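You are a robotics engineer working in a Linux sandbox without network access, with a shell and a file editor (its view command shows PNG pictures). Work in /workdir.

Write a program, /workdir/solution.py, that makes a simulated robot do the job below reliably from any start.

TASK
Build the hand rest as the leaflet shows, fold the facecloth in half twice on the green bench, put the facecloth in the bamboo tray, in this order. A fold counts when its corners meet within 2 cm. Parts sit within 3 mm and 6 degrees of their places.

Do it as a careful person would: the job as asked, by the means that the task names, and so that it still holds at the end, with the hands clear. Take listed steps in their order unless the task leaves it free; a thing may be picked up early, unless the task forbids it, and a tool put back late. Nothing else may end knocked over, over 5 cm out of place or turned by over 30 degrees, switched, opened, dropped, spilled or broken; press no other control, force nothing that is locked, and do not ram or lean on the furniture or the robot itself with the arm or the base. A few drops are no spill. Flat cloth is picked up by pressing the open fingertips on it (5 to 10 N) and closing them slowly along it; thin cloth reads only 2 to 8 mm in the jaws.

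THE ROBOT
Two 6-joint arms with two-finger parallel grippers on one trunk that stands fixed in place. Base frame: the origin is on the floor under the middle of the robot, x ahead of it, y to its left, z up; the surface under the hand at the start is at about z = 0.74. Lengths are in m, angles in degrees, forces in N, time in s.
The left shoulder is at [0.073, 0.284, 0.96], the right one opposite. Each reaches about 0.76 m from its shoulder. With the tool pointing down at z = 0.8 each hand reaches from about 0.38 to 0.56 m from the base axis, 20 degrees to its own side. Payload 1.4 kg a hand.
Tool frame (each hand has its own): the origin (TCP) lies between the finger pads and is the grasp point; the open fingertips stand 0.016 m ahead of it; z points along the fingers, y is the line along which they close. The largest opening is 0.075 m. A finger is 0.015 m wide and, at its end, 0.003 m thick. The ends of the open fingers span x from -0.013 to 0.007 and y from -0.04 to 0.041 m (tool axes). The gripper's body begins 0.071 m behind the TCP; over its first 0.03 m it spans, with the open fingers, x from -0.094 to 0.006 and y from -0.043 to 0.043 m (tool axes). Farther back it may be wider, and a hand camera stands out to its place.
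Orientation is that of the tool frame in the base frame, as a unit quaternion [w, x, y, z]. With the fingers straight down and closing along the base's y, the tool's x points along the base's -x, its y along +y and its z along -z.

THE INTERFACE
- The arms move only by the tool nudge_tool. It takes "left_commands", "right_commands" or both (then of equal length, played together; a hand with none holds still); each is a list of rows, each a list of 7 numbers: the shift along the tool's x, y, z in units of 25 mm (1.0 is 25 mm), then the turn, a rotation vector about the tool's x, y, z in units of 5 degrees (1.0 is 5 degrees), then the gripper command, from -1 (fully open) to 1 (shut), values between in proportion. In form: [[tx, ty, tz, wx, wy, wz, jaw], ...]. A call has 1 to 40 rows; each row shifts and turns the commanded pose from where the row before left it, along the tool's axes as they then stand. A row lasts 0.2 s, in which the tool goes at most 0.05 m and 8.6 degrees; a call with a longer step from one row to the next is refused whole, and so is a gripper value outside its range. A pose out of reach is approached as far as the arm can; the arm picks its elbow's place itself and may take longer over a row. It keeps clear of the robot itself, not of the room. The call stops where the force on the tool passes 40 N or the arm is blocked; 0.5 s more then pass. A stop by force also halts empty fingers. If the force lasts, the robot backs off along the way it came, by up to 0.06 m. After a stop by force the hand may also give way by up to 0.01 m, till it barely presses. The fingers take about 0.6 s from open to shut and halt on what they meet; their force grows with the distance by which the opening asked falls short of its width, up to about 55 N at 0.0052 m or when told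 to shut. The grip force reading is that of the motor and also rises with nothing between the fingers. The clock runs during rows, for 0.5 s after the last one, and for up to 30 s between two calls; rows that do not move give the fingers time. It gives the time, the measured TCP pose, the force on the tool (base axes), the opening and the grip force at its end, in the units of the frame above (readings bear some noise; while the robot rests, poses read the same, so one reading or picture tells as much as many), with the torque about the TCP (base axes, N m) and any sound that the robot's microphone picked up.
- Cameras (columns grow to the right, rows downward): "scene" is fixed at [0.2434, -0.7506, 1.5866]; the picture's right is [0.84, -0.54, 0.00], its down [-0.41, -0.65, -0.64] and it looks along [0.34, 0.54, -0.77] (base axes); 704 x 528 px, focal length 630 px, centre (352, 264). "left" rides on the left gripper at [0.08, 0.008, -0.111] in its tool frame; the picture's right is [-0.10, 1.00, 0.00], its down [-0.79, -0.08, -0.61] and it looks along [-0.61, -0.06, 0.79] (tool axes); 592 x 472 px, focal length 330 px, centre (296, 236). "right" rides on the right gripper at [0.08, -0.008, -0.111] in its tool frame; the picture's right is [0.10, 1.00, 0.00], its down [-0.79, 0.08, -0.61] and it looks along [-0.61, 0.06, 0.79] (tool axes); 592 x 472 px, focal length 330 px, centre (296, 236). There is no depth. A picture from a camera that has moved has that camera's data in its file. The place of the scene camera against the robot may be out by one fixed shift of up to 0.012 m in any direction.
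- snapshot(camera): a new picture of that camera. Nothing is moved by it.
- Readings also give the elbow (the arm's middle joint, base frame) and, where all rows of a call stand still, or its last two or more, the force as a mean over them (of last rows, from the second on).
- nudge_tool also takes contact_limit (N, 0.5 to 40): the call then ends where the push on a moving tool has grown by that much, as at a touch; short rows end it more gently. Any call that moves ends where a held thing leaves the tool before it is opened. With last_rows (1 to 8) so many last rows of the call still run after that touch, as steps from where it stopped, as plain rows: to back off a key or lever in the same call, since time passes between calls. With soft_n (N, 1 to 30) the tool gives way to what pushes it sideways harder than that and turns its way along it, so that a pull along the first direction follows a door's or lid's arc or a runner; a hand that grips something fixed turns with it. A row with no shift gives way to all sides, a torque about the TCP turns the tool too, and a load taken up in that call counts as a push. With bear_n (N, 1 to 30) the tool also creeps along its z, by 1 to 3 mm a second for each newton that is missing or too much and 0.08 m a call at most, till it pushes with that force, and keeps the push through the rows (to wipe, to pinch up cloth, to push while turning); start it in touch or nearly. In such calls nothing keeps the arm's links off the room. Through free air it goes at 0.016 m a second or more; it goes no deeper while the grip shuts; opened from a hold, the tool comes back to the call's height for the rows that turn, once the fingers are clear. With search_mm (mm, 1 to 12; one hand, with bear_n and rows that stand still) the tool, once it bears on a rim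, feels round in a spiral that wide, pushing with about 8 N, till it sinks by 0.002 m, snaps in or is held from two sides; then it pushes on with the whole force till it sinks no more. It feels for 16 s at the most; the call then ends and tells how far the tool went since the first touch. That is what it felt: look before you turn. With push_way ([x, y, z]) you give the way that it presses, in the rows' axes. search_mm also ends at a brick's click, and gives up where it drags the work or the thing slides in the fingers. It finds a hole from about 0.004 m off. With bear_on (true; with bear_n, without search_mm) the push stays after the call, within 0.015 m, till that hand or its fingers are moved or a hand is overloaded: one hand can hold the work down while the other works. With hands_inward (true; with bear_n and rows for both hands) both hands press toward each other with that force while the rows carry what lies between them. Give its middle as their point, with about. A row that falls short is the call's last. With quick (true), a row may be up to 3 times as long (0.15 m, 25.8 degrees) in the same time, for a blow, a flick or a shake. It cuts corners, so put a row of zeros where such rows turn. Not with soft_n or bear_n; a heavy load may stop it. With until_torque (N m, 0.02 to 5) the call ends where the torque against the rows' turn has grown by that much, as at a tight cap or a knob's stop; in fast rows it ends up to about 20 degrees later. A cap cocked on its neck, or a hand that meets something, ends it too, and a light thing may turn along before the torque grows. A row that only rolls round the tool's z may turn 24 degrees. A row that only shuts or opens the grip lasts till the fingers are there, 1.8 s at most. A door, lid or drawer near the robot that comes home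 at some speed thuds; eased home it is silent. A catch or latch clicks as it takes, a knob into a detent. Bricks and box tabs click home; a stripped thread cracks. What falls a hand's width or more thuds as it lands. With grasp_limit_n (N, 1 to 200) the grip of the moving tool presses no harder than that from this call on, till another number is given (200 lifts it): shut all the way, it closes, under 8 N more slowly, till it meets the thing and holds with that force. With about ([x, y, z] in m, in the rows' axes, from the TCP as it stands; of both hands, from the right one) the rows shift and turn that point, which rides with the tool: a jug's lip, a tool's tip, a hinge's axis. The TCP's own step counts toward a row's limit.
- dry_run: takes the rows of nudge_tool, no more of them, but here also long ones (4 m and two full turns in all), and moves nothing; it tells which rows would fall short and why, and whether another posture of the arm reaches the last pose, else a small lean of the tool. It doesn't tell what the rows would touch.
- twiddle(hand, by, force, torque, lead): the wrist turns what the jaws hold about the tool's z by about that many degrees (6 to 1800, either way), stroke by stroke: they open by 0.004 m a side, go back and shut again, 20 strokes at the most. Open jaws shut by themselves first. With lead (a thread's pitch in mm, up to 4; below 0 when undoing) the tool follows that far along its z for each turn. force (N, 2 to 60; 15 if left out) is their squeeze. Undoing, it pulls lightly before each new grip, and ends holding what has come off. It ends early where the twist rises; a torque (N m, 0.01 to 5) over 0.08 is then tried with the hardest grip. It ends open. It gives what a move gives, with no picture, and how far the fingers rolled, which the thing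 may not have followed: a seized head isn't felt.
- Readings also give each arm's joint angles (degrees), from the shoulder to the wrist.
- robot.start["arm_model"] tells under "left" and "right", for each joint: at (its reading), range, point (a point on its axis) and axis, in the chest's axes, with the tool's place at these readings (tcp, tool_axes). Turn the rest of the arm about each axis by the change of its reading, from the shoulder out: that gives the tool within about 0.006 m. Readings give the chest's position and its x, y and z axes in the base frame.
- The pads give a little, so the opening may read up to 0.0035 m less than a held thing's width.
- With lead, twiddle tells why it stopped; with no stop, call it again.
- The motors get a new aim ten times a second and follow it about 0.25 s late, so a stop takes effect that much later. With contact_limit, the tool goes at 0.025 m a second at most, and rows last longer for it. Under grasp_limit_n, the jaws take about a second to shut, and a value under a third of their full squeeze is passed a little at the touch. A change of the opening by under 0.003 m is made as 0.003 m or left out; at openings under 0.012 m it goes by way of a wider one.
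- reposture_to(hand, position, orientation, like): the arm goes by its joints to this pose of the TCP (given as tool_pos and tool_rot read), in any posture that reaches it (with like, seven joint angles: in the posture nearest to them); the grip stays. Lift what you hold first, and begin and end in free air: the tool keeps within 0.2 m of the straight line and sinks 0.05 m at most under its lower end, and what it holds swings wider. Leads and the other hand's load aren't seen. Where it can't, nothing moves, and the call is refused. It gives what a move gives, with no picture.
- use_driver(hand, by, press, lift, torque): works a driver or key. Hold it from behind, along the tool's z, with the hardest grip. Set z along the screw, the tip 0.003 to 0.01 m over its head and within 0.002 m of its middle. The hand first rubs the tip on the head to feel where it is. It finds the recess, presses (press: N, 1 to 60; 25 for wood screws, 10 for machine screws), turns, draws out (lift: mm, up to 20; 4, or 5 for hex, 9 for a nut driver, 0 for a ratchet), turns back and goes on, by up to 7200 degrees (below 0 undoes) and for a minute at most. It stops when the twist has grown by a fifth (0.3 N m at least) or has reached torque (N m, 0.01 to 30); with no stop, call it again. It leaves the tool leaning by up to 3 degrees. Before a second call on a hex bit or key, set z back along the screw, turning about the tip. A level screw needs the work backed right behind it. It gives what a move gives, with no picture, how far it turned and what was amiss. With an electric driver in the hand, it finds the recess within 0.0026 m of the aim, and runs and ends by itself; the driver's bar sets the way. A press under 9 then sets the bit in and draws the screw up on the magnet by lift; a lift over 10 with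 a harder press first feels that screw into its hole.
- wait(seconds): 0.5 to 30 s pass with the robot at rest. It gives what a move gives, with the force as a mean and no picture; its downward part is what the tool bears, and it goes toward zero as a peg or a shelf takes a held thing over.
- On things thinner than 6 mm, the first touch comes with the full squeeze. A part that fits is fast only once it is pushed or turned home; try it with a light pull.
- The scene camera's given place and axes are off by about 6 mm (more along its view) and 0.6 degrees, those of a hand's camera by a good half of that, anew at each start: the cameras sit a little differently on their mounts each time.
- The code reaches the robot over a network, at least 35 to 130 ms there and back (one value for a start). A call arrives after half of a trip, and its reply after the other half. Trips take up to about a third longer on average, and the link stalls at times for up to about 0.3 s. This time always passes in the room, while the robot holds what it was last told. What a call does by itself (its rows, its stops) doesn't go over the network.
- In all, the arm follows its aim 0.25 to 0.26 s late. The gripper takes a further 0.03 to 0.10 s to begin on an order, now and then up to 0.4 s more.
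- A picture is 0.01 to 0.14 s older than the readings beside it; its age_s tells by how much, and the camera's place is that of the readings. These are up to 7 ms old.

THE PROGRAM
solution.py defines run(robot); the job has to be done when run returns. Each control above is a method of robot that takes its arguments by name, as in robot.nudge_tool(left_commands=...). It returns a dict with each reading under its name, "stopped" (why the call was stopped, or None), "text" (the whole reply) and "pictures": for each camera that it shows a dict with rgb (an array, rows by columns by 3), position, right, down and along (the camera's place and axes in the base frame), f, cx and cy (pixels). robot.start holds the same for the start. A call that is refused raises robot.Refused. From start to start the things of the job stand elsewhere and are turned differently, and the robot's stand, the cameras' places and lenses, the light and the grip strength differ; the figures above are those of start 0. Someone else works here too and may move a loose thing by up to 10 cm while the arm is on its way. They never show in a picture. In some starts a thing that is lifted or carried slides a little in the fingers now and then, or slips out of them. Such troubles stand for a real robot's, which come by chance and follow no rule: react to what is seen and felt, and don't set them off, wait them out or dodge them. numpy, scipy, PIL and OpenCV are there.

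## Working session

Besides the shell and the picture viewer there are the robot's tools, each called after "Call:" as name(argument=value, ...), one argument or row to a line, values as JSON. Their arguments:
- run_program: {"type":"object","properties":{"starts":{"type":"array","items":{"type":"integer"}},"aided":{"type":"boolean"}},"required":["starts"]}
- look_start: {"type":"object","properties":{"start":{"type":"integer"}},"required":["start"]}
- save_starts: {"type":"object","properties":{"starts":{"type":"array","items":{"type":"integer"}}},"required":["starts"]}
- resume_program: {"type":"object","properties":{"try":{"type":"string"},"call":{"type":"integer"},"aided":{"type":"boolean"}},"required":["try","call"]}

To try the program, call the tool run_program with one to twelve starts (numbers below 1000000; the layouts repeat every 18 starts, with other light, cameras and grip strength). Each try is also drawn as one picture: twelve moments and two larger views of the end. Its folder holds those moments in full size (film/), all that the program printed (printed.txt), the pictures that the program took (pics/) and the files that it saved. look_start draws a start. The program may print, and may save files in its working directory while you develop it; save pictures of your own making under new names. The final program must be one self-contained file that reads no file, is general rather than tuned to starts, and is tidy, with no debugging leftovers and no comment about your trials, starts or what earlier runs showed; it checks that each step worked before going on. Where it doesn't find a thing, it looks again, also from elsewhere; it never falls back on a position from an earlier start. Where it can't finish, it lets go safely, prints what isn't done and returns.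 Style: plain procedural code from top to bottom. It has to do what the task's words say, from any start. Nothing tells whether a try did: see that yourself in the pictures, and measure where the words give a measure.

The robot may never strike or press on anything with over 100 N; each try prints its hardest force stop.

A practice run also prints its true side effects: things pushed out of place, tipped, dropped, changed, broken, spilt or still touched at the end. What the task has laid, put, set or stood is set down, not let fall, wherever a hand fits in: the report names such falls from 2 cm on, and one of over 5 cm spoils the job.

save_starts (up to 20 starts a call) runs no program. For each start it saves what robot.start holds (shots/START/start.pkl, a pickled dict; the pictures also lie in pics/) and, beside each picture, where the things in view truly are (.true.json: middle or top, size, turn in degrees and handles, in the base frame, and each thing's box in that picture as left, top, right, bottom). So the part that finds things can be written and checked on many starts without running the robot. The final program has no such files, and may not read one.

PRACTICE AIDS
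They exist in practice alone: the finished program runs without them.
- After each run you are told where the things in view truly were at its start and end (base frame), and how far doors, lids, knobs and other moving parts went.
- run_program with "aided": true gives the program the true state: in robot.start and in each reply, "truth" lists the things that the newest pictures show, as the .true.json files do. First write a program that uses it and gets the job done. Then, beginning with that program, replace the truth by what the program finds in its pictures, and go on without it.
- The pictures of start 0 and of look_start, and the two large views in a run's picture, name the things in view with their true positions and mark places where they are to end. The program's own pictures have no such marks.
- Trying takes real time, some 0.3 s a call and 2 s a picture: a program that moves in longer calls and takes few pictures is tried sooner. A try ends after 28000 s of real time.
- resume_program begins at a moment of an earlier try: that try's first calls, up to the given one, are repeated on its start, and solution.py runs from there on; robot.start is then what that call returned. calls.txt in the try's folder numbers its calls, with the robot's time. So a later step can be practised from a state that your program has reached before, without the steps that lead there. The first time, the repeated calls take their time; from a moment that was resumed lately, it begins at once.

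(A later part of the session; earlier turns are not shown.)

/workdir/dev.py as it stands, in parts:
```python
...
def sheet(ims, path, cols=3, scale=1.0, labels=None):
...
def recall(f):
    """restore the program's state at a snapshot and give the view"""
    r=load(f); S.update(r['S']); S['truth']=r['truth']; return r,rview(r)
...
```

```bash
cd /workdir && cat src/e_find.py src/f_reach.py
```

```text
# ---------------------------------------------------------------- finding the tray and the parts

def tray_guesses(view, count=8, step=0.004):
    """Likely poses of the tray, by sliding its outline over the picture as seen from above."""
    grid, pixels, seen = top_view(view, BENCH_Z + TRAY_SIZE[2], (0.0, -0.85), (0.9, 0.85), step)
    flat = cv2.GaussianBlur(np.log(sample(view["smooth"], pixels)), (0, 0), 0.6)
    gx, gy = np.gradient(flat, axis=(0, 1))
    lines = ((gx + 1j * gy) ** 2).sum(2)
    lines *= ndimage.binary_erosion(seen, iterations=2) / (np.abs(lines) + 0.01)
    green = ramp(flat[..., 1] - flat[..., 0], 0, 0.08) * seen
    layers = [cv2.GaussianBlur(a.astype(np.float32), (0, 0), 1.2) for a in (lines.real, lines.imag, seen, green)]
    upper = TRAY_EDGES["facing"] == 0
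    inside = np.array([[x, y, 0] for x in np.linspace(-0.1, 0.1, 7) for y in np.linspace(-0.125, 0.125, 7)])
    found = []
    for yaw in range(0, 360, 4):
        R = turn(UP, yaw)
        normals = (TRAY_EDGES["n"][upper] @ R.T @ [1, 1j, 0]) ** 2
        sums = []
        for layer, points, weights in zip(layers, [TRAY_EDGES["p"][upper]] * 3 + [inside], (normals.real, normals.imag, 1, 1)):
            kernel = np.zeros((95, 95), np.float32)
            np.add.at(kernel, tuple(np.round((points @ R.T)[:, :2] / step + 47).astype(int).T), weights)
            sums.append(cv2.filter2D(layer, -1, kernel, borderType=cv2.BORDER_CONSTANT))
        score = (sums[0] + sums[1] - 3 * sums[3]) / (sums[2] + 120)
        at = np.unravel_index(score.argmax(), score.shape)
        found.append((score[at], yaw, grid[at] - UP * TRAY_SIZE[2] / 2))
    guesses = []
    for _, yaw, p in sorted(found, key=lambda f: -f[0]):
        if all(abs(wrap(yaw - a)) > 6 or np.linalg.norm(p - b) > 0.015 for a, b in guesses):
            guesses.append((yaw, p))
    return [frame(turn(UP, yaw), p) for yaw, p in guesses[:count]]


def search_tray(view):
    """The best fit of the tray anywhere in a picture whose camera's place is only roughly known."""
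    doubt = spread(0.01, 0.01, 0.012, 3.5, 3.5, 3.0)
    fits = [best_fit(view, TRAY_EDGES, guess, doubt, tries=3) for guess in tray_guesses(view)]
    return max(fits, key=lambda fit: fit["merit"])


def tints(pixels):
    """Redness, yellowness and brightness, as logarithms."""
    r, g, b = np.moveaxis(np.log(pixels), -1, 0)
    return np.stack([r - g, g - b, g], -1)


def note_bamboo(view):
    """Keep the colour of the tray's deck, against which the parts' colours are judged."""
    spots = apply(tray(), [[x, y, 0.011] for x in np.linspace(-0.1, 0.1, 21) for y in (0.082, 0.09, 0.13, 0.137)])
    pixels = project(view, spots)
    seen = sample(view["free"], pixels, nearest=True) > 0
    for B, size in part_boxes():
        seen &= ~behind(view, spots, B, size)
    if seen.sum() > 20:
        S["bamboo"][view["hand"]] = np.median(tints(sample(view["smooth"], pixels[seen])), axis=0)


def likeness(view, kind):
    """How much each pixel has the colour of this kind of part, from 0 to 1."""
    if kind not in view:
        red, yellow, light = np.moveaxis(tints(view["smooth"]) - S["bamboo"][view["hand"]], -1, 0)
        brown = red - 0.65 * yellow
        view[kind] = dict(
            leg=ramp(yellow, 0.10, 0.25),
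            bridge=ramp(brown, 0.07, 0.14) * ramp(brown, 0.5, 0.4) * ramp(light, 0.2, -0.1),
            cushion=ramp(yellow, -0.10, -0.20) * ramp(red, -0.34, -0.28) * ramp(brown, 0.22, 0.14) * ramp(light, -1.0, -0.6),
        )[kind].astype(np.float32)
    return view[kind]


def colour_match(view, kind, T, blockers):
    """By how much the part's colour is stronger within its outline than round it; 0 if little of it is in view."""
    points = silhouette(SURFACE[kind], apply(inverse(T), view["T"][:3, 3]))
    means = []
    for spots in (np.vstack([points["p"] * 0.4, points["p"] * 0.75]), points["p"] + 0.005 * points["n"]):
        spots = apply(T, spots)
        pixels = project(view, spots)
        seen = sample(view["free"], pixels, nearest=True) > 0
        for B, size in blockers:
            seen &= ~behind(view, spots, B, size)
        if seen.mean() < 0.25:
            return 0.0
        means.append(sample(likeness(view, kind), pixels[seen]).mean())
    return float(means[0] - means[1])


def floor_under(p):
    """Height of what a part rests on here: the tray's well, its rim and deck, or the bench."""
    local = apply(inverse(tray()), p)[:2]
    if (np.abs(local - WELL_MIDDLE) < np.array(WELL_SIZE) / 2).all():
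        return tray()[2, 3] + WELL_FLOOR
    return BENCH_Z + TRAY_SIZE[2] * (np.abs(local) < np.array(TRAY_SIZE[:2]) / 2).all()


def in_axes(R, doubt):
    """A covariance given in outer axes, in the axes of a part that is turned by R."""
    M = np.kron(np.eye(2), R.T)
    return M @ doubt @ M.T


def fit_part(view, kind, T, doubt, blockers):
    """Fit a part near T (doubt in the base's axes); its merit counts both outline and colour."""
    fit = best_fit(view, edges_of(kind), T, in_axes(T[:3, :3], doubt), blockers, tries=4, enough=0.7)
    fit["colour"] = colour_match(view, kind, fit["T"], blockers)
    fit["good"] = fit["count"] >= 25 and fit["share"] > 0.45 and fit["colour"] > 0.35 and fit["share"] + fit["colour"] > 1.1
    fit["merit"] += fit["colour"]
    return fit


def find_parts(view, kind, blockers):
    """All loose parts of this kind in the picture, standing or lying."""
    like = likeness(view, kind) * view["free"]
    for B, size in blockers:
        corners = project(view, apply(B, np.array(np.meshgrid(*[(-s / 2, s / 2) for s in size])).reshape(3, -1).T))
        cv2.fillConvexPoly(like, cv2.convexHull(np.clip(corners, -3000, 3000).astype(np.int32)), 0)
    votes = (2 * like - 1) * view["free"]
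    count, _, stats, middles = cv2.connectedComponentsWithStats(
        cv2.morphologyEx((like > 0.5).astype(np.uint8), cv2.MORPH_OPEN, np.ones((4, 4), np.uint8)))
    found = []
    for k in np.argsort(-stats[1:, 4])[:8] + 1:
        spot = on_plane(view, middles[k], BENCH_Z + 0.02)
        area = stats[k, 4] * (np.linalg.norm(spot - view["T"][:3, 3]) / view["f"]) ** 2
        if np.linalg.norm(spot - tray()[:3, 3]) > 0.33 or not 0.1 < area / (max(SIZE[kind]) * SIZE[kind][1]) < 5:
            continue
        fits = []
        for R0 in (np.eye(3), turn([0, 1, 0] if kind == "leg" else [1, 0, 0], 90)):
            height = np.abs(R0[2]) @ SIZE[kind] / 2
            options = [best_cover(view, votes, kind, turn(UP, yaw) @ R0, height, middles[k])
                       for yaw in (range(0, 180, 10) if kind != "leg" or R0[2, 2] < 0.5 else [0])]
            T = max(options, key=lambda option: option[0])[1]
            fits.append(fit_part(view, kind, T, spread(0.005, 0.005, 0.001, 0.5, 0.5, 6), blockers))
            fits[-1]["merit"] += 0.1 * R0[2, 2]
        found.append(max(fits, key=lambda fit: fit["merit"]))
    kept = []
    for fit in sorted(found, key=lambda fit: -fit["merit"]):
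        if fit["good"] and fit["share"] + fit["colour"] > 1.25 and all(np.linalg.norm(fit["T"][:3, 3] - T[:3, 3]) > max(SIZE[kind]) * 0.4 for T in kept):
            kept.append(fit["T"])
    return kept


def best_cover(view, votes, kind, R, height, pixel):
    """Slide a part's outline over the votes near a pixel; gives the votes that it gathers at best, and its pose."""
    def resting(at):
        return frame(R, on_plane(view, at, floor_under(on_plane(view, at, BENCH_Z + 0.015 + height)) + height))
    hull = cv2.convexHull((project(view, apply(resting(pixel), SURFACE[kind])) - pixel).astype(np.float32) / 2)
    reach = int(min(np.abs(hull).max(), 150)) + 2
    shape = np.zeros((2 * reach + 1, 2 * reach + 1), np.float32)
    cv2.fillConvexPoly(shape, np.round(hull + reach).astype(np.int32), 1)
    near = np.arange(-int(1.6 * reach), int(1.6 * reach) + 1) * 2.0
    sums = cv2.matchTemplate(sample(votes, np.stack(np.meshgrid(near, near), -1) + pixel, nearest=True), shape, cv2.TM_CCORR)
    _, most, _, at = cv2.minMaxLoc(sums)
    return most, resting(pixel + near[np.array(at) + reach])


def part_boxes(but=None):
    """Pose and size of each known part that is not in a hand."""
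    return [(tray() @ part["T"], SIZE[part["kind"]]) for part in S["loose"] + S["built"] if part is not but]


# ---------------------------------------------------------------- moving among things

def box_points(low, high, step):
    grid = np.stack(np.meshgrid(*[np.linspace(a, b, int((b - a) / step) + 2) for a, b in zip(low, high)]), -1).reshape(-1, 3)
    return grid[(np.isclose(grid, low) | np.isclose(grid, high)).any(1)]


FINGER_POINTS = np.vstack([FINGER_OUT[:1], FINGER_IN[:2], walk(FINGER_OUT, 0.008)[0], walk(FINGER_IN, 0.008)[0]])
BODY_POINTS = np.vstack([box_points((-0.094, -0.055, -0.10), (0.008, 0.055, -0.071), 0.022),
                         box_points((-0.08, -0.036, -0.21), (-0.008, 0.036, -0.13), 0.04),
                         box_points((0.03, -0.025, -0.135), (0.10, 0.025, -0.095), 0.03)])


def gripper_points(width):
    finger = FINGER_POINTS + [0, width / 2, 0]
    return np.vstack([finger, finger * [1, -1, 1], BODY_POINTS])


def obstacles(but=None):
    if "bamboo" not in S or not S["bamboo"]:
        return []
    return part_boxes(but) + [(tray() @ frame(np.eye(3), middle), size) for middle, size in TRAY_BOXES]


def clearance(points, boxes):
    """The least distance from these points to the boxes and the bench."""
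    least = points[:, 2].min() - BENCH_Z
    for B, size in boxes:
        gap = np.abs((points - B[:3, 3]) @ B[:3, :3]) - np.array(size) / 2
        least = min(least, (np.linalg.norm(np.maximum(gap, 0), axis=1) + np.minimum(gap.max(1), 0)).min())
    return least


def go(hand, *goals, **options):
    """Straight legs to true poses."""
    return move(hand, *[reading_for(hand, goal) for goal in goals], **options)


def travel(hand, goal, load=None, width=None, speed=0.2, but=None):
    """Rise as little as is needed to clear everything, swing over, and come down to goal."""
    start, boxes = here(hand), obstacles(but)
    points = gripper_points(max(S["jaw"][hand], opening(hand), width or 0))
    points = points if load is None else np.vstack([points, load])
    for height in np.arange(min(start[2, 3], goal[2, 3]), 1.2, 0.01):
        A, B = (shifted(T, UP * max(height - T[2, 3], 0)) for T in (start, goal))
        path = sweep(hand, A, B)
        checks = [blend(P, Q, s) for P, Q in zip([A] + path, path) for s in (0, 0.5, 1)]
        if all(clearance(apply(T, points), boxes) > 0.014 for T in checks):
            break
    A, B = reading_for(hand, A), reading_for(hand, B)
    reply = move(hand, *[A][:int(height > start[2, 3])], *sweep(hand, A, B), reading_for(hand, goal), speed=speed, width=width)
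    if np.linalg.norm(offset(S["aim"][hand], pose(hand))[:3]) > 0.015 and slack(hand, S["aim"][hand]) > 0:
        S["aim"][hand] = pose(hand)
    return reply


def correct(hand, goal):
    """Add what the soft arm still lacks of goal to its command."""
    miss = offset(pose(hand), reading_for(hand, goal))
    return move(hand, S["aim"][hand] @ nudge(miss), speed=0.06)


def settle(hand, goal, within=0.0012, tries=3):
    for _ in range(tries):
        miss = offset(here(hand), goal)
        if np.linalg.norm(miss[:3]) + 0.04 * np.linalg.norm(miss[3:]) < within or correct(hand, goal)["stopped"]:
            break


def vantage(hand, target, distance, swing=0.0):
    """A pose from which the hand's camera sees target above the fingers, or as near to one as the arm gets."""
    base, options = S["arm"][hand]["base"], []
    for more in np.arange(0, 0.3, 0.03):
        for pitch in range(-20, 45, 5):
            T = down_pose([0, 0, 0], heading_of(target - base) + swing, pitch)
            T = shifted(T, target - apply(T @ S["mount"][hand], (distance + more) * unit([0, -0.27, 1])))
            room = min(slack(hand, T) - 8, 500 * (np.linalg.norm((T[:3, 3] - base)[:2]) - 0.16), 500 * (T[0, 3] - 0.16))
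            options.append((abs(pitch) + 300 * more - 20 * min(room, 0), T))
    return min(options, key=lambda option: option[0])[1]


def parking(hand):
    base = S["arm"][hand]["base"]
    heading = 45 * np.sign(base[1])
    return down_pose(base * [1, 1, 0] + 0.24 * way(heading) + 0.97 * UP, heading)


def park(hand):
    if np.linalg.norm(here(hand)[:3, 3] - parking(hand)[:3, 3]) > 0.04:
        travel(hand, parking(hand), width=MAX_OPENING, speed=0.25)


def other(hand):
    return HANDS[1 - HANDS.index(hand)]
```

```bash
cd /workdir && cat src/g_build.py src/z_dev.py dev.py exp/e6.py
```

```text
# ---------------------------------------------------------------- the hand rest

GRIP_HEIGHT = dict(leg=0.010, bridge=0.0025, cushion=0.0045)


def locate_tray(hand, guesses):
    """Look where the tray is thought to be, and round about, till all of it is seen; calibrate the hand on it."""
    spots = list(guesses) + [np.array([x, y * np.sign(S["arm"][hand]["base"][1]), BENCH_Z])
                             for x, y in ((0.42, 0.3), (0.42, 0.05), (0.35, 0.5), (0.55, 0.2))]
    for _ in range(8):
        if not spots:
            break
        travel(hand, vantage(hand, spots.pop(0), 0.40), width=MAX_OPENING)
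        view = look(hand)
        fit = search_tray(view)
        log('locate', hand, fit['share'], fit['count'], fit['T'][:3, 3])  #dev
        if fit["share"] > 0.78 and fit["count"] > 330:
            moved = offset(tray(), fit["T"])
            if not S["bamboo"] or hand in S["bamboo"] or np.linalg.norm(moved[:2]) > 0.06 or abs(moved[5]) > 0.2:
                loosen(TRAY, np.eye(3), 0.0)
                S["x"][TRAY] = [*fit["T"][:2, 3], np.radians(heading_of(fit["T"][:3, 0]))]
            if see_tray(view, start=fit["T"])["good"]:
                note_bamboo(view)
                if hand in S["bamboo"]:
                    return view
        if fit["share"] > 0.7 and len(guesses) < 4:
            guesses = [*guesses, fit["T"][:3, 3]]
            spots.insert(0, fit["T"][:3, 3] + 0.03 * way(120 * len(guesses)))
    raise Unfinished("the tray was not found")


def find_tray(start):
    """First finding of the tray, beginning with what the pictures at the start suggest."""
    views = [hand_view(hand, start["pictures"][hand]) for hand in HANDS] + [view_of(start["pictures"]["scene"])]
    fit = max((search_tray(view) for view in views), key=lambda fit: fit["merit"] + fit["count"] / 3000)
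    hand = min(HANDS, key=lambda h: np.linalg.norm(fit["T"][:3, 3] - S["arm"][h]["base"]))
    park(other(hand))
    return locate_tray(hand, [fit["T"][:3, 3]])


def tray_view(hand, more=()):
    """A picture from where the hand is, set right by the tray; None if the tray is not where it was."""
    view = look(hand)
    fit = see_tray(view, part_boxes() + list(more))
    log('  tray', round(fit['share'], 2), fit['count'])  #dev
    if fit["good"]:
        note_bamboo(view)
    return view if fit["good"] or fit["count"] < 60 else None


def overview(hand, swing=0.0, aside=(0, 0, 0)):
    if hand in S["bamboo"]:
        travel(hand, vantage(hand, tray()[:3, 3] + aside, 0.36, swing), width=MAX_OPENING)
        view = tray_view(hand)
        if view:
            return view
    return locate_tray(hand, [tray()[:3, 3]])


def note_parts(view, kinds=tuple(SIZE)):
    """Bring the list of loose parts up to date with a picture."""
    built = [(tray() @ part["T"], SIZE[part["kind"]]) for part in S["built"]]
    for kind in kinds:
        found = [dict(kind=kind, T=inverse(tray()) @ T) for T in find_parts(view, kind, built)]
        missed = [part for part in S["loose"] if part["kind"] == kind and
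                  all(np.linalg.norm(part["T"][:3, 3] - new["T"][:3, 3]) > 0.025 for new in found)]
        left = sum(seat[0] == kind for seat in SEATS[len(S["built"]):])
        S["loose"] = [part for part in S["loose"] if part["kind"] != kind] + (found + missed)[:left]
    log('  loose', [(p['kind'][0], mm(p['T'][:3, 3]).tolist(), round(p['T'][2, 2], 1)) for p in S['loose']])  #dev


def loose_parts(hand, kind):
    """The known loose parts of this kind; if there is none, look for one from several sides."""
    looks = [(0, (0, 0, 0)), (35, 0.13 * way(-90)), (-35, 0.13 * way(90)), (0, 0.14 * way(180)), (0, 0.12 * way(0)), (-50, (0, 0, 0))]
    while not any(part["kind"] == kind for part in S["loose"]):
        if not looks:
            raise Unfinished("no loose %s was found" % kind)
        note_parts(overview(hand, *looks.pop(0)))
    return [part for part in S["loose"] if part["kind"] == kind]


def seat_pose(index):
    """Where a part is to sit; a cushion's place goes by the bridge as it was last seen."""
    kind, middle, _ = SEATS[index]
    if kind == "cushion":
        return tray() @ S["built"][2]["T"] @ frame(np.eye(3), np.subtract(middle, SEATS[2][1]))
    return tray() @ frame(np.eye(3), middle)


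def likes(kind, T):
    """The poses that look the same as T and leave the part's y axis level."""
    if kind != "leg":
        return [T @ frame(turn(UP, yaw), 0) for yaw in (0, 180)]
    axis = T[:3, 2] * np.sign(T[2, 2] or 1)
    if axis[2] > 0.9:
        return [frame(np.column_stack([np.cross(y, axis), y, axis]), T[:3, 3])
                for y in (unit(np.cross(axis, way(yaw))) for yaw in range(0, 360, 15))]
    return [frame(np.column_stack([np.cross(y, z), y, z]), T[:3, 3])
            for z in (axis, -axis) for y in (unit(np.cross(UP, axis)), unit(np.cross(axis, UP)))]


def grip_on(kind, pitch):
    """The tool's pose in the frame of a part that it holds."""
    T = down_pose([0, 0, GRIP_HEIGHT[kind] + 0.012 * (abs(pitch) > 45)], 0, pitch)
    return shifted(T, 0.002 * T[:3, 0] - (0.008 - 0.002 * (kind == "leg")) * T[:3, 2])


def jaws_for(kind):
    return min(SIZE[kind][1] + 0.022, MAX_OPENING)


def awkwardness(hand, T, width, boxes):
    """Cost of working at a pose: little reach or room left, a leaning tool, little of the tray in view."""
    lean = np.degrees(np.arccos(np.clip(-T[2, 2], -1, 1)))
    if lean > 66:
        return 1e4
    reach = min(slack(hand, T), slack(hand, shifted(T, 0.05 * UP)) + 2)
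    if reach < -10:
        return 1e3 - reach
    room = clearance(apply(T, gripper_points(width)), boxes)
    c = apply(inverse(T @ S["mount"][hand]) @ tray(), TRAY_EDGES["p"][::6])
    u, v = (c[:, :2] / np.maximum(c[:, 2:], 0.01)).T
    seen = ((np.abs(u) < 0.88) & (v > -0.7) & (v < 0.4 * np.abs(u) - 0.1)).mean()
    return 15 * max(0, 9 - reach) + 3e4 * max(0, 0.002 - room) + lean / 2 + 0.05 * abs(joints(hand, T)[0][5]) + 40 * max(0, 0.4 - seen)


def plan_grip(hand, part, index):
    """The grip that best suits both taking the part and seating it: cost, the tool in the part's frame, the part."""
    kind, boxes, plans = part["kind"], obstacles(part), []
    T = tray() @ part["T"]
    for pitch in range(-25, 36, 5) if abs(T[2, 2]) > 0.9 else [-65, -60, -55, -50, 50, 55, 60, 65]:
        grip = grip_on(kind, pitch)
        put = min(awkwardness(hand, G @ grip, SIZE[kind][1] + 0.012, boxes) for G in likes(kind, seat_pose(index)))
        plans += [(put + awkwardness(hand, P @ grip, jaws_for(kind), boxes), inverse(T) @ P @ grip, part) for P in likes(kind, T)]
    return min(plans, key=lambda plan: plan[0])


def follow_part(hand, part):
    """Look at a loose part from near by; False if it is no longer there."""
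    view = tray_view(hand)
    if not view:
        return False
    fit = fit_part(view, part["kind"], tray() @ part["T"], spread(0.004, 0.004, 0.0005, 0.3, 0.3, 3), part_boxes(part))
    log('  part', round(fit['share'], 2), fit['count'], round(fit['colour'], 2), mm(offset(tray() @ part['T'], fit['T'])))  #dev
    if fit["good"]:
        part["T"] = inverse(tray()) @ fit["T"]
    return fit["good"]


def forget(part):
    S["loose"] = [known for known in S["loose"] if known is not part]


def holding(hand, kind):
    return SIZE[kind][1] - 0.009 < opening(hand) < SIZE[kind][1] + 0.004


def take_part(hand, part, grip):
    """Pick a part up; gives its pose in the tool's frame, or None if it was gone or is not held."""
    kind = part["kind"]
    goal = lambda height=0.0: shifted(tray() @ part["T"] @ grip, height * UP)
    travel(hand, goal(0.05), width=jaws_for(kind))
    there = follow_part(hand, part)
    if there:
        correct(hand, goal(0.03))
        there = not correct(hand, goal())["stopped"]
        settle(hand, goal(), 0.002)
        there = there and follow_part(hand, part)
    if there:
        settle(hand, goal(), 0.003)
        held = inverse(here(hand)) @ tray() @ part["T"]
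        held[1, 3] = 0
        set_jaws(hand, 0.0, 4)
        show('closed', hand)  #dev
        if holding(hand, kind):
            forget(part)
            return held
        set_jaws(hand, jaws_for(kind), 3)
    forget(part)
    go(hand, shifted(here(hand), 0.06 * UP), speed=0.1)
    return None


def in_hand(view, kind, held):
    """How the part lies in the fingers now, for it may have slid."""
    tool, R = view["tool"], view["tool"][:3, :3]
    for doubt in (spread(0.002, 0.0007, 0.002, 1, 2.5, 1), spread(0.007, 0.001, 0.007, 1.5, 10, 1.5)):
        fit = fit_part(view, kind, tool @ held, in_axes(R.T, doubt), [])
        log('  hand', round(fit['share'], 2), fit['count'], round(fit['colour'], 2), mm(np.kron(np.eye(2), held[:3, :3]) @ offset(tool @ held, fit['T'])))  #dev
        if fit["share"] > 0.62:
            break
    return inverse(tool) @ fit["T"] if fit["share"] > 0.45 else held


def see_bridge(view, blockers):
    bridge = S["built"][2]
    fit = fit_part(view, "bridge", tray() @ bridge["T"], spread(0.0015, 0.0015, 0.0007, 0.3, 0.3, 0.5), blockers + part_boxes(bridge))
    log('  bridge', round(fit['share'], 2), fit['count'], round(fit['colour'], 2), mm(offset(seat_pose(2), fit['T'])))  #dev
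    if fit["share"] > 0.5 and np.linalg.norm(offset(seat_pose(2), fit["T"])[:3]) < 0.005:
        bridge["T"] = inverse(tray()) @ fit["T"]


def ease_off(hand):
    """Take the push off what the hand bears on."""
    for _ in range(12):
        if S["now"][hand + "_contact_force"][2] < 4:
            break
        play({hand: [shifted(S["aim"][hand], 0.008 * UP)] * 2})


def seat_part(hand, index, held):
    """Carry the part to its place and sink it in; True if it went down all the way."""
    kind, _, depth = SEATS[index]
    seat = seat_pose(index)
    if held[2, 2] > 0:
        held = held @ frame(turn([1, 0, 0], 180), 0)
    spin = inverse(seat) @ min(likes(kind, seat), key=lambda G: awkwardness(
        hand, G @ inverse(held), SIZE[kind][1] + 0.012, obstacles()))
    goal = lambda gap: shifted(seat_pose(index) @ spin @ inverse(held), (depth + gap) * UP)
    travel(hand, goal(0.016), apply(held, SURFACE[kind][::3]), speed=0.13)
    for attempt in range(3):
        for gap in (0.011, 0.007, 0.004):
            if not holding(hand, kind):
                return False
            view = tray_view(hand, [(here(hand) @ held, SIZE[kind])])
            if not view:
                continue
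            held = in_hand(view, kind, held)
            if kind == "cushion":
                see_bridge(view, [(view["tool"] @ held, SIZE[kind])])
            log('  est', mm(offset(tray(), view['tool'] @ held))[:3], in_tray(kind))  #dev
            correct(hand, goal(gap))
        for _ in range(3):
            if np.linalg.norm((here(hand) @ held)[:2, 3] - seat_pose(index)[:2, 3]) > 0.0008:
                correct(hand, goal(0.003))
        log('  over', mm(offset(seat_pose(index) @ spin, here(hand) @ held)))  #dev
        above, lag = S["aim"][hand], S["aim"][hand][2, 3] - pose(hand)[2, 3]
        if attempt == 0:
            move(hand, shifted(above, -(depth + 0.022) * UP), speed=0.03)
        else:
            play({hand: [above] * 5}, bear_n=12, search_mm=4, push_way=list(map(float, -pose(hand)[2, :3])))
            ease_off(hand)
        high = (here(hand) @ held)[2, 3] - seat_pose(index)[2, 3]
        show('pressed', hand); log('  high', round(high * 1000, 1), mm(offset(seat_pose(index) @ spin, here(hand) @ held)))  #dev
        if attempt == 0:
            move(hand, shifted(S["aim"][hand], (pose(hand)[2, 3] - S["aim"][hand][2, 3]) * UP), speed=0.06)
        if high < 0.3 * depth:
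            return holding(hand, kind)
        move(hand, shifted(S["aim"][hand], 0.025 * UP), speed=0.06)
        S["aim"][hand] = pose(hand)
    return False


def sits(view, index):
    """Whether the picture shows this part in its place."""
    kind = SEATS[index][0]
    others = [box for box in part_boxes() if np.linalg.norm(box[0][:3, 3] - seat_pose(index)[:3, 3]) > 0.01]
    fit = fit_part(view, kind, seat_pose(index), spread(0.002, 0.002, 0.002, 2, 2, 2), others)
    off = offset(seat_pose(index), fit["T"])
    log('  sits', index, round(fit['share'], 2), fit['count'], round(fit['colour'], 2), mm(off), in_tray(kind))  #dev
    return fit["good"] and np.linalg.norm(off[:3]) < 0.005


def build_hand_rest(hand):
    for _ in range(14):
        index = len(S["built"])
        if index == len(SEATS):
            return
        kind = SEATS[index][0]
        cost, grip, part = min((plan_grip(hand, part, index) for part in loose_parts(hand, kind)), key=lambda plan: plan[0])
        log('=====', index, kind, hand, round(cost), mm(part['T'][:3, 3]), 'lean', np.degrees(np.arccos(min(1, -grip[2, 2]))).round())  #dev
        held = take_part(hand, part, grip)
        if held is None:
            note_parts(overview(hand))
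            continue
        seated = seat_part(hand, index, held)
        set_jaws(hand, SIZE[kind][1] + 0.014, 3)
        go(hand, shifted(here(hand), 0.06 * UP), speed=0.1)
        loosen(TRAY, np.diag([0.001, 0.001, 0.007]) ** 2)
        view = tray_view(hand, [(seat_pose(index), SIZE[kind])]) or overview(hand)
        if sits(view, index) or sits(overview(hand), index):
            S["built"].append(dict(kind=kind, T=inverse(tray()) @ seat_pose(index)))
        else:
            note_parts(overview(hand))
    raise Unfinished("the hand rest is not complete")


# ---------------------------------------------------------------- dev only
import pickle, time, os
np.set_printoptions(precision=4, suppress=True, linewidth=200)
NAME = {'leg': 'brass leg', 'bridge': 'walnut bridge', 'cushion': 'wrist cushion'}

def truth(name, key='centre'):
    return [t for t in S.get('truth') or [] if t['name'] == NAME.get(name, name) and key in t]

def tframe(t): return frame(turn(UP, t['yaw']), t['centre'])

def log(*a):
    with open('log.txt', 'a') as f: print(f"[{S['now']['t']:6.1f}]", *a, file=f)

def slim(r): return {k: v for k, v in r.items() if k not in ('pictures', 'truth', 'arm_model')}

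class Spy:
    def __init__(self, robot):
        self.r = robot; self.Refused = robot.Refused; self.start = robot.start; self.n = 0
        if 'arm_model' not in self.start:
            self.start = dict(self.start, arm_model=pickle.load(open('/workdir/shots/0/start.pkl', 'rb'))['arm_model'])
    def snapshot(self, camera):
        r = self.r.snapshot(camera=camera); self.n += 1
        if 'truth' in r: S['truth'] = r['truth']
        import inspect
        tag = S.pop('tag', None) or [f.function for f in inspect.stack(0)[1:] if f.function not in ('look', 'snap', '<listcomp>', '<dictcomp>')][0]
        keep = {k: S[k] for k in S if k not in ('robot', 'now', 'truth', 'arm', 'views')}
        p = dict(r['pictures'][camera]); p['rgb'] = np.asarray(p['rgb'], np.uint8)
        pickle.dump(dict(pic=p, cam=camera, tag=tag, truth=r.get('truth'), now=slim(S['now']), S=keep), open(f'snap_{self.n:03d}_{camera}_{tag}.pkl', 'wb'))
        return r
    def __getattr__(self, name):
        def call(**kw):
            r = getattr(self.r, name)(**kw)
            with open('calls.pkl', 'ab') as f: pickle.dump(dict(name=name, kw=kw, reply=slim(r), aim=dict(S['aim'])), f)
            return r
        return call

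def snap(cam, tag=''):
    S['tag'] = tag
    return S['robot'].snapshot(camera=cam)['pictures'][cam]

def dev_begin(robot):
    spy = Spy(robot); begin(spy); S['truth'] = robot.start.get('truth')

def show(tag, hand):
    r = S['now']
    D = inverse(S['aim'][hand]) @ pose(hand)
    log(f"{tag:10s} {hand[0]} p={here(hand)[:3,3] if 'x' in S else pose(hand)[:3,3]} err={((pose(hand)[:3,3]-S['aim'][hand][:3,3])*1000).round(1)} rot={np.degrees(rotvec(D[:3,:3])).round(1)} F={r[hand+'_contact_force']} open={r[hand+'_opening']} ff={r[hand+'_finger_force']} stop={r['stopped']}")

def mm(x): return (np.array(x) * [1000, 1000, 1000, 57.3, 57.3, 57.3][:len(x)]).round(1)

def in_tray(kind):
    t = truth('bamboo tray')
    if not t: return []
    T = tframe(t[0])
    return [(mm(apply(inverse(T), p['centre'])).tolist(), round(wrap(p['yaw'] - t[0]['yaw'], 180)), p.get('tilt')) for p in truth(kind)]

def cloth():
    t = truth('facecloth')
    return t[0] if t else None

def cshow(tag, cam='scene'):
    snap(cam, tag); c = cloth()
    if c:
        C = np.array(c['own_corners'])
        log(tag, {k: v for k, v in c.items() if k not in ('name', 'box', 'corners')}, 'sides', np.linalg.norm(C - np.roll(C, -1, 0), axis=1).round(3))
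    return c
import glob, pickle, json, sys, os
src=''.join(open(f).read() for f in sorted(glob.glob('/workdir/src/[a-y]_*.py')))
exec(compile(src,'lib','exec'))
np.set_printoptions(precision=4, suppress=True, linewidth=200)
def load(f): return pickle.load(open(f,'rb'))
def start(s): return load(f'/workdir/shots/{s}/start.pkl')
class _R: pass
_r=_R(); _r.start=start(0); begin(_r); start_filter(_r.start)
def sheet(ims, path, cols=3, scale=1.0, labels=None):
    h=max(i.shape[0] for i in ims); w=max(i.shape[1] for i in ims)
    rows=(len(ims)+cols-1)//cols
    M=np.zeros((rows*h,cols*w,3),np.uint8)
    for k,i in enumerate(ims):
        if i.ndim==2: i=np.dstack([i]*3)
        M[(k//cols)*h:(k//cols)*h+i.shape[0],(k%cols)*w:(k%cols)*w+i.shape[1]]=i
        if labels: cv2.putText(M,str(labels[k]),((k%cols)*w+4,(k//cols)*h+int(14/scale)),cv2.FONT_HERSHEY_SIMPLEX,0.45/scale,(255,255,0),max(1,int(1/scale)))
    if scale!=1: M=cv2.resize(M,None,fx=scale,fy=scale,interpolation=cv2.INTER_AREA if scale<1 else cv2.INTER_CUBIC)
    cv2.imwrite(path,M[...,::-1])
def tframe(t): return frame(turn(UP,t['yaw']), t['centre'])
def things(r,name): return [t for t in r['truth'] if t['name']==name and 'centre' in t]
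def rview(r):
    S['now']=r['now']
    return view_of(r['pic']) if r['cam']=='scene' else hand_view(r['cam'],r['pic'])
def restart(s):
    st=start(s) if isinstance(s,int) else s
    _r.start=st; begin(_r); start_filter(st)
def draw(v, items, k=2, rows=None, mask=False):
    im=cv2.resize(v['rgb'],None,fx=k,fy=k,interpolation=cv2.INTER_CUBIC)
    if mask:
        cs,_=cv2.findContours(cv2.resize(v['free'],None,fx=k,fy=k,interpolation=cv2.INTER_NEAREST),cv2.RETR_LIST,cv2.CHAIN_APPROX_NONE); cv2.drawContours(im,cs,-1,(255,0,255),1)
    for it in items:
        X,u,a,b=seen_edges(v,it[0],it[1],it[2] if len(it)>2 else [])
        for q in u: cv2.circle(im,tuple(np.round(((q+0.5)*k-0.5)*16).astype(int)),int(16*max(1,k/2)),it[3] if len(it)>3 else (0,60,255),-1,cv2.LINE_AA,4)
    return im[:int(rows*k)] if rows else im
NAME={'brass leg':'leg','walnut bridge':'bridge','wrist cushion':'cushion'}
def calls(d):
    out=[]
    with open(d+'/calls.pkl','rb') as f:
        try:
            while True: out.append(pickle.load(f))
        except EOFError: return out
def recall(f):
    """restore the program's state at a snapshot and give the view"""
    r=load(f); S.update(r['S']); S['truth']=r['truth']; return r,rview(r)
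def log(*a): pass
def mm(x): return (np.array(x)*[1000,1000,1000,57.3,57.3,57.3][:len(x)]).round(1)
def in_tray(k): return []

def run(robot):
    dev_begin(robot); start_filter(S['robot'].start)
    S.update(loose=[], built=[], bamboo={})
    view = find_tray(S['robot'].start); note_parts(view); hand = view['hand']
    log([in_tray(k) for k in SIZE])
    build_hand_rest(hand)
    v = overview(hand); log([sits(v, i) for i in range(5)]); print([in_tray(k) for k in SIZE], S['now']['t'])
```

View /workdir/start0/pics/000_scene.png

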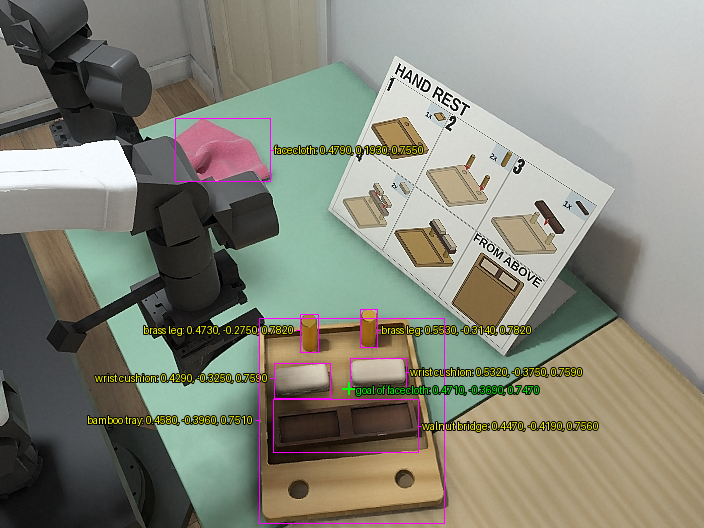

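```bash
cd /workdir && ls runs runs/* | head -120; ls exp pics; cat exp/common.py exp/e3.py
```

```text
runs:
002_start0
003_start0
003_start13
003_start4
003_start7
004_start14
005_start10
005_start14
006_start1
006_start10
006_start13
006_start16
006_start5
006_start8
007_start0
007_start10
007_start7
008_start1
008_start12
008_start13
008_start14
008_start15
008_start16
008_start17
008_start2
008_start3
008_start5
008_start6
008_start8

runs/002_start0:
calls.txt
film
film.png
pics
printed.txt
solution.py

runs/003_start0:
calls.txt
film
film.png
pics
printed.txt
snap_001_right_look.pkl
snap_002_right_look.pkl
snap_003_right_look.pkl
snap_004_right_look.pkl
snap_005_left_look.pkl
snap_006_left_look.pkl
snap_007_left_look.pkl
snap_008_left_look.pkl
snap_009_scene_.pkl
solution.py

runs/003_start13:
calls.txt
film
film.png
pics
printed.txt
snap_001_right_look.pkl
snap_002_right_look.pkl
snap_003_right_look.pkl
snap_004_right_look.pkl
snap_005_left_look.pkl
snap_006_left_look.pkl
snap_007_left_look.pkl
snap_008_left_look.pkl
snap_009_scene_.pkl
solution.py

runs/003_start4:
calls.txt
film
film.png
pics
printed.txt
snap_001_right_look.pkl
snap_002_right_look.pkl
snap_003_right_look.pkl
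snap_004_right_look.pkl
snap_005_left_look.pkl
snap_006_left_look.pkl
snap_007_left_look.pkl
snap_008_left_look.pkl
snap_009_scene_.pkl
solution.py

runs/003_start7:
calls.txt
film
film.png
pics
printed.txt
snap_001_right_look.pkl
snap_002_right_look.pkl
snap_003_right_look.pkl
snap_004_right_look.pkl
snap_005_left_look.pkl
snap_006_left_look.pkl
snap_007_left_look.pkl
snap_008_left_look.pkl
snap_009_scene_.pkl
solution.py

runs/004_start14:
calls.txt
film
film.png
pics
printed.txt
snap_001_left_above.pkl
snap_002_left_bear.pkl
snap_003_left_closed.pkl
snap_004_left_lift.pkl
snap_005_scene_lift.pkl
snap_006_scene_lift2.pkl
snap_007_scene_hang.pkl
exp:
ba.py
calib.py
calib2.py
col.py
common.py
dims.py
dims2.py
e1.py
e2.py
e3.py
e4.py
e5.py
e6.py
finger.py
lens.py
t1.py
t2.py
t3.py
t4.py
trayfits.pkl

pics:
a.png
b.png
leaf.png
m0.png
m1.png
m2.png

def resync(*hands):
    for h in hands: S['aim'][h] = pose(h)

def tip_pose(p, heading, pitch=0, roll=0):
    T = down_pose(p, heading, pitch, roll)
    return shifted(T, -TIP * T[:3, 2])

def best_pose(hand, p, closing, spread=0, margin=6):
    best = None
    for flip in (90, -90):
        for d in np.arange(-spread, spread + 1, 10):
            for pitch in range(-20, 41, 5):
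                T = tip_pose(p, closing + flip + d, pitch)
                s = min(slack(hand, T), slack(hand, shifted(T, [0, 0, 0.05])))
                cost = abs(pitch) + 0.5 * abs(d) + 30 * max(0, margin - s) + 0.05 * abs(joints(hand, T)[0][5])
                if best is None or cost < best[0]: best = (cost, T, s)
    return best[1], best[2]

def lean_to(hand, T, margin=6):
    """the pose T, tipped outward about the fingertips as far as needed to reach it"""
    tip = apply(T, [0, 0, TIP]); axis = np.cross(unit((tip - S['arm'][hand]['base']) * [1, 1, 0]), UP)
    for a in range(0, 70, 3):
        R = turn(axis, a) @ T[:3, :3]
        L = frame(R, tip - TIP * R[:, 2])
        if slack(hand, L) >= margin: return L
    log('cannot reach', hand, tip)
    return L

def at(T, p):
    return frame(T[:3, :3], np.array(p) - TIP * T[:3, 2])

def pinch(poses, width=0.04, force=7):
    hs = list(poses)
    move_both({h: [shifted(T, [0, 0, 0.07])] for h, T in poses.items()}, widths={h: width for h in hs})
    move_both({h: [shifted(T, [0, 0, 0.008])] for h, T in poses.items()}, speed=0.1)
    play({h: [S['aim'][h]] * 6 for h in hs}, bear_n=force)
    for h in hs: show('bear', h)
    play({h: [S['aim'][h]] * 7 for h in hs}, {h: np.linspace(width, 0, 8)[1:] for h in hs}, bear_n=force)
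    for h in hs: show('closed', h)
    move_both({h: [shifted(S['aim'][h], [0, 0, 0.04])] for h in hs}, speed=0.1)
    for h in hs: show('lifted', h)
    resync(*hs)

def home(hands=HANDS):
    move_both({h: [down_pose([0.26, 0.3 if h == 'left' else -0.3, 0.97], 0)] for h in hands})

def run(robot):
    dev_begin(robot)
    t0 = time.time()
    c = cshow('start'); C = np.array(c['own_corners']); mid = np.array(c['centre'])
    bench = truth('green bench', 'top')[0]; edge = bench['top'][0] - 0.3475
    h = 'left'
    # drag
    shift = np.array([0.47, 0.04, 0]) - C[2] * [1, 1, 0]
    p = mid + 0.045 * unit(shift); p[2] = 0.76
    T, s = best_pose(h, p, heading_of(shift), 40); log('drag', shift, s)
    pinch({h: T}, 0.05); snap(h, 'pinched')
    move(h, shifted(pose(h), shift), speed=0.1); show('dragged', h)
    set_jaws(h, 0.05, 2)
    move(h, shifted(pose(h), [0, 0, 0.1]))
    home(); c = cshow('dragged'); C = np.array(c['own_corners'])
    e = unit((C[3] - C[2]) * [1, 1, 0]); n = np.cross(UP, e)
    poses = {}
    for h, k, d in (('right', 2, unit(e + n)), ('left', 3, unit(n - e))):
        p = C[k] + 0.025 * d; p[2] = 0.746
        poses[h], s = best_pose(h, p, heading_of(d), 20); log(h, p, s)
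    pinch(poses); snap('left', 'pinched'); snap('right', 'pinched')
    y0 = 0.05; W = 0.225
    R0 = {'right': down_pose([0, 0, 0], 45), 'left': down_pose([0, 0, 0], -45)}
    def both(points, **kw):
        move_both({h: [lean_to(h, at(R0[h], [x, y0 + (W if h == 'left' else 0), z])) for x, z in points] for h in HANDS}, **kw)
        for h in HANDS: show('both', h)
    both([(0.44, 0.86), (0.44, 1.06)], speed=0.12); cshow('hang')
    both([(0.54, 1.05)], speed=0.12)
    both([(0.54, 0.98), (0.42, 0.85), (0.29, 0.76)], speed=0.1); cshow('laid')
    play({h: [S['aim'][h]] * 2 for h in HANDS}, {h: 0.035 for h in HANDS})
    move_both({h: [shifted(S['aim'][h], [0, 0, 0.08])] for h in HANDS})
    home(); cshow('end'); snap('left', 'end')
    print('wall', time.time() - t0, S['now']['t'])
```

```bash
cd /workdir && cat snaps.py; grep -v "  tray" runs/008_start5/log.txt | sed -n '/===== 3/,$p' | cut -c1-220; ls runs/008_start5 | grep snap | tail -22
```

```text
exec(open('/workdir/dev.py').read())
# usage: snaps.py rundir-glob pattern cols scale [from to]
d=sorted(glob.glob('/workdir/runs/'+sys.argv[1]))[-1]
fs=sorted(glob.glob(d+'/snap_'+(sys.argv[2] if len(sys.argv)>2 else '*')+'.pkl'))
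if len(sys.argv)>5: fs=[f for f in fs if int(sys.argv[5])<=int(os.path.basename(f)[5:8])<=int(sys.argv[6])]
print(d,len(fs))
sheet([load(f)['pic']['rgb'] for f in fs],'/workdir/pics/a.png',cols=int(sys.argv[3]) if len(sys.argv)>3 else 4,scale=float(sys.argv[4]) if len(sys.argv)>4 else 0.6,labels=[os.path.basename(f)[5:-4] for f in fs])
[  92.7] ===== 3 cushion right 12 [-56.1 -51.2   7.5] lean 0.0
[  95.3]   part 0.94 86 0.99 [ 0.4  0.7  0.  -0.  -0.   0.2]
[  98.4]   part 0.72 86 0.89 [-6.9  0.1  0.5  0.  -0.   0. ]
[ 102.1] closed     r p=[ 0.3444 -0.2614  0.77  ] err=[0.9 0.3 0.9] rot=[-0.2 -0.2  0.2] F=[-0.2, 0.5, -0.3] open=0.0332 ff=51.3 stop=None
[ 105.2]   hand 0.58 50 0.67 [ 1.6  0.8  0.5  0.1 -1.7  0.8]
[ 105.2]   hand 0.84 55 0.7 [ 2.2  0.2  9.3  0.1 -5.6  0.9]
[ 105.2]   bridge 0.9 97 0.95 [ 0.8 -0.1  0.   0.  -0.1 -0.4]
[ 105.2]   est [-51.9 108.4  92.8] [([-57.5, 108.8, 102.0], 0, 1), ([57.6, -52.0, 8.0], 2, 0)]
[ 106.7]   hand 0.84 55 0.66 [-0.1 -0.   0.1 -0.1 -0.2  0.1]
[ 106.7]   bridge 0.94 109 0.0 [ 0.7 -0.9 -0.1  0.  -0.2 -0.4]
[ 106.7]   est [-50.3 112.3  97.7] [([-55.2, 113.2, 107.0], 0, 5), ([57.6, -52.0, 8.0], 2, 0)]
[ 108.0]   hand 0.87 54 0.68 [ 0.   0.1  0.1  0.  -0.2 -0.1]
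[ 108.0]   bridge 0.96 85 0.94 [ 0.7 -0.3  0.   0.  -0.1 -0.3]
[ 108.0]   est [-51.5 109.8  92.7] [([-56.2, 110.6, 102.0], 1, 6), ([57.6, -52.0, 8.0], 2, 0)]
[ 109.4]   over [ 0.5  0.1  9.8  0.  -0.1  0.1]
[ 111.3] pressed    r p=[ 0.4163 -0.1157  0.8457] err=[ 1.5  0.6 12.2] rot=[ 0.1 -0.3 -0. ] F=[1.5, 0.6, 7.6] open=0.0332 ff=51.2 stop=None
[ 111.3]   high -6.1 [-1.9 -0.9 -6.1 -0.4  0.3  0.1]
[ 115.7]   sits 3 0.98 75 0.83 [-3.6 -0.1  1.7 -2.7  1.4  0.7] [([-53.5, 111.9, 84.0], 1, 4), ([57.6, -52.0, 8.0], 2, 0)]
[ 115.7] ===== 4 cushion right 19 [ 67.1 -50.8   8. ] lean 5.0
[ 118.0]   part 0.73 86 0.98 [ 4.6  0.9  0.2 -0.  -0.   0.8]
[ 121.2]   part 0.79 86 0.92 [-1.1  0.   0.3 -0.  -0.   0. ]
[ 123.1] closed     r p=[ 0.4451 -0.31    0.7724] err=[ 1.4 -0.2  3.3] rot=[-0.1 -0.2  0.2] F=[0.6, 1.0, 1.7] open=0.0332 ff=51.0 stop=None
[ 126.1]   hand 0.79 53 0.85 [1.3 0.6 4.2 0.2 1.4 0.6]
[ 126.1]   bridge 0.95 37 0.0 [ 1.5  2.2  0.3  0.  -0.1 -0.4]
[ 126.1]   est [ 50.2 111.4  98.5] [([-53.5, 111.9, 84.0], 1, 4), ([45.8, 109.1, 103.0], 0, 0)]
[ 127.5]   hand 0.79 55 0.82 [ 0.8  0.4 -2.1  0.1  2.5 -0. ]
[ 127.5]   bridge 0.95 35 0.0 [ 0.9 -0.4  0.6  0.1 -0.1 -0.3]
[ 127.5]   est [ 49.9 108.6  96.7] [([-53.5, 111.9, 84.0], 1, 4), ([47.1, 108.7, 99.0], 0, 1)]
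[ 128.8]   hand 0.82 55 0.78 [ 1.2 -0.  -0.6  0.1 -1.1 -0.1]
[ 128.8]   bridge 0.96 46 0.0 [-0.5 -0.4  0.7  0.1 -0.1 -0.2]
[ 128.8]   est [ 49.9 109.9  93.9] [([-53.5, 111.9, 84.0], 1, 4), ([48.9, 109.5, 95.0], 1, 4)]
[ 130.2]   over [-0.7 -0.4 12.8 -0.2  1.1 -0. ]
[ 132.2] pressed    r p=[ 0.5072 -0.1571  0.8472] err=[ 2.7 -0.6 13.8] rot=[-0.1 -0.6  0.2] F=[2.6, 0.2, 5.4] open=0.0332 ff=51.8 stop=None
[ 132.2]   high -1.3 [-3.4 -1.4 -1.3 -0.5  1.4 -0. ]
[ 136.6]   sits 4 0.98 73 0.91 [-1.7  0.8  0.7 -1.7  0.8  0. ] [([-54.4, 111.5, 84.0], 1, 4), ([51.2, 111.8, 81.0], 0, 0)]
[ 138.9]   sits 0 0.7 35 0.0 [-0.8 -0.  -0.3 -0.1 -0.1 -0. ] [([-70.0, 111.6, 31.0], 29, 0), ([70.4, 111.1, 31.0], 1, 0)]
[ 138.9]   sits 1 0.71 32 0.0 [-1.4  0.9 -0.2  0.9  1.2 -0. ] [([-70.0, 111.6, 31.0], 29, 0), ([70.4, 111.1, 31.0], 1, 0)]
[ 138.9]   sits 2 0.95 94 0.0 [-0.   0.5  0.1 -0.4  0.  -0.2] [([0.2, 111.4, 65.0], 0, 0)]
[ 138.9]   sits 3 0.96 37 0.94 [-2.7  1.1  0.9  0.2  1.6 -0.3] [([-54.4, 111.5, 84.0], 1, 4), ([51.2, 111.8, 81.0], 0, 0)]
[ 138.9]   sits 4 0.93 35 0.57 [-0.9  0.  -0.8 -0.2  0.4 -0. ] [([-54.4, 111.5, 84.0], 1, 4), ([51.2, 111.8, 81.0], 0, 0)]
[ 138.9] [False, False, False, np.True_, np.True_]
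snap_012_right_tray_view.pkl
snap_013_right_tray_view.pkl
snap_014_right_tray_view.pkl
snap_015_right_tray_view.pkl
snap_016_right_tray_view.pkl
snap_017_right_tray_view.pkl
snap_018_right_tray_view.pkl
snap_019_right_tray_view.pkl
snap_020_right_tray_view.pkl
snap_021_right_tray_view.pkl
snap_022_right_tray_view.pkl
snap_023_right_tray_view.pkl
snap_024_right_tray_view.pkl
snap_025_right_tray_view.pkl
snap_026_right_tray_view.pkl
snap_027_right_tray_view.pkl
snap_028_right_tray_view.pkl
snap_029_right_tray_view.pkl
snap_030_right_tray_view.pkl
snap_031_right_tray_view.pkl
snap_032_right_tray_view.pkl
snap_033_right_tray_view.pkl
```

```bash
cd /workdir && cat > exp/t5.py <<'E'
exec(open('/workdir/dev.py').read())
ims=[]
for d,ns in (('008_start5',(20,21,22,25)),('008_start12',(20,21,22,25)),('008_start15',(20,21,22,25))):
    for n in ns:
        f=glob.glob(f'/workdir/runs/{d}/snap_{n:03d}*')[0]
        r,v=recall(f)
        im=v['rgb'][60:400,150:450]
        ims.append(cv2.resize(im,None,fx=1.5,fy=1.5,interpolation=cv2.INTER_CUBIC))
sheet(ims,'/workdir/pics/a.png',4,0.9)
E
python3 exp/t5.py
```

```text
(no output)
```

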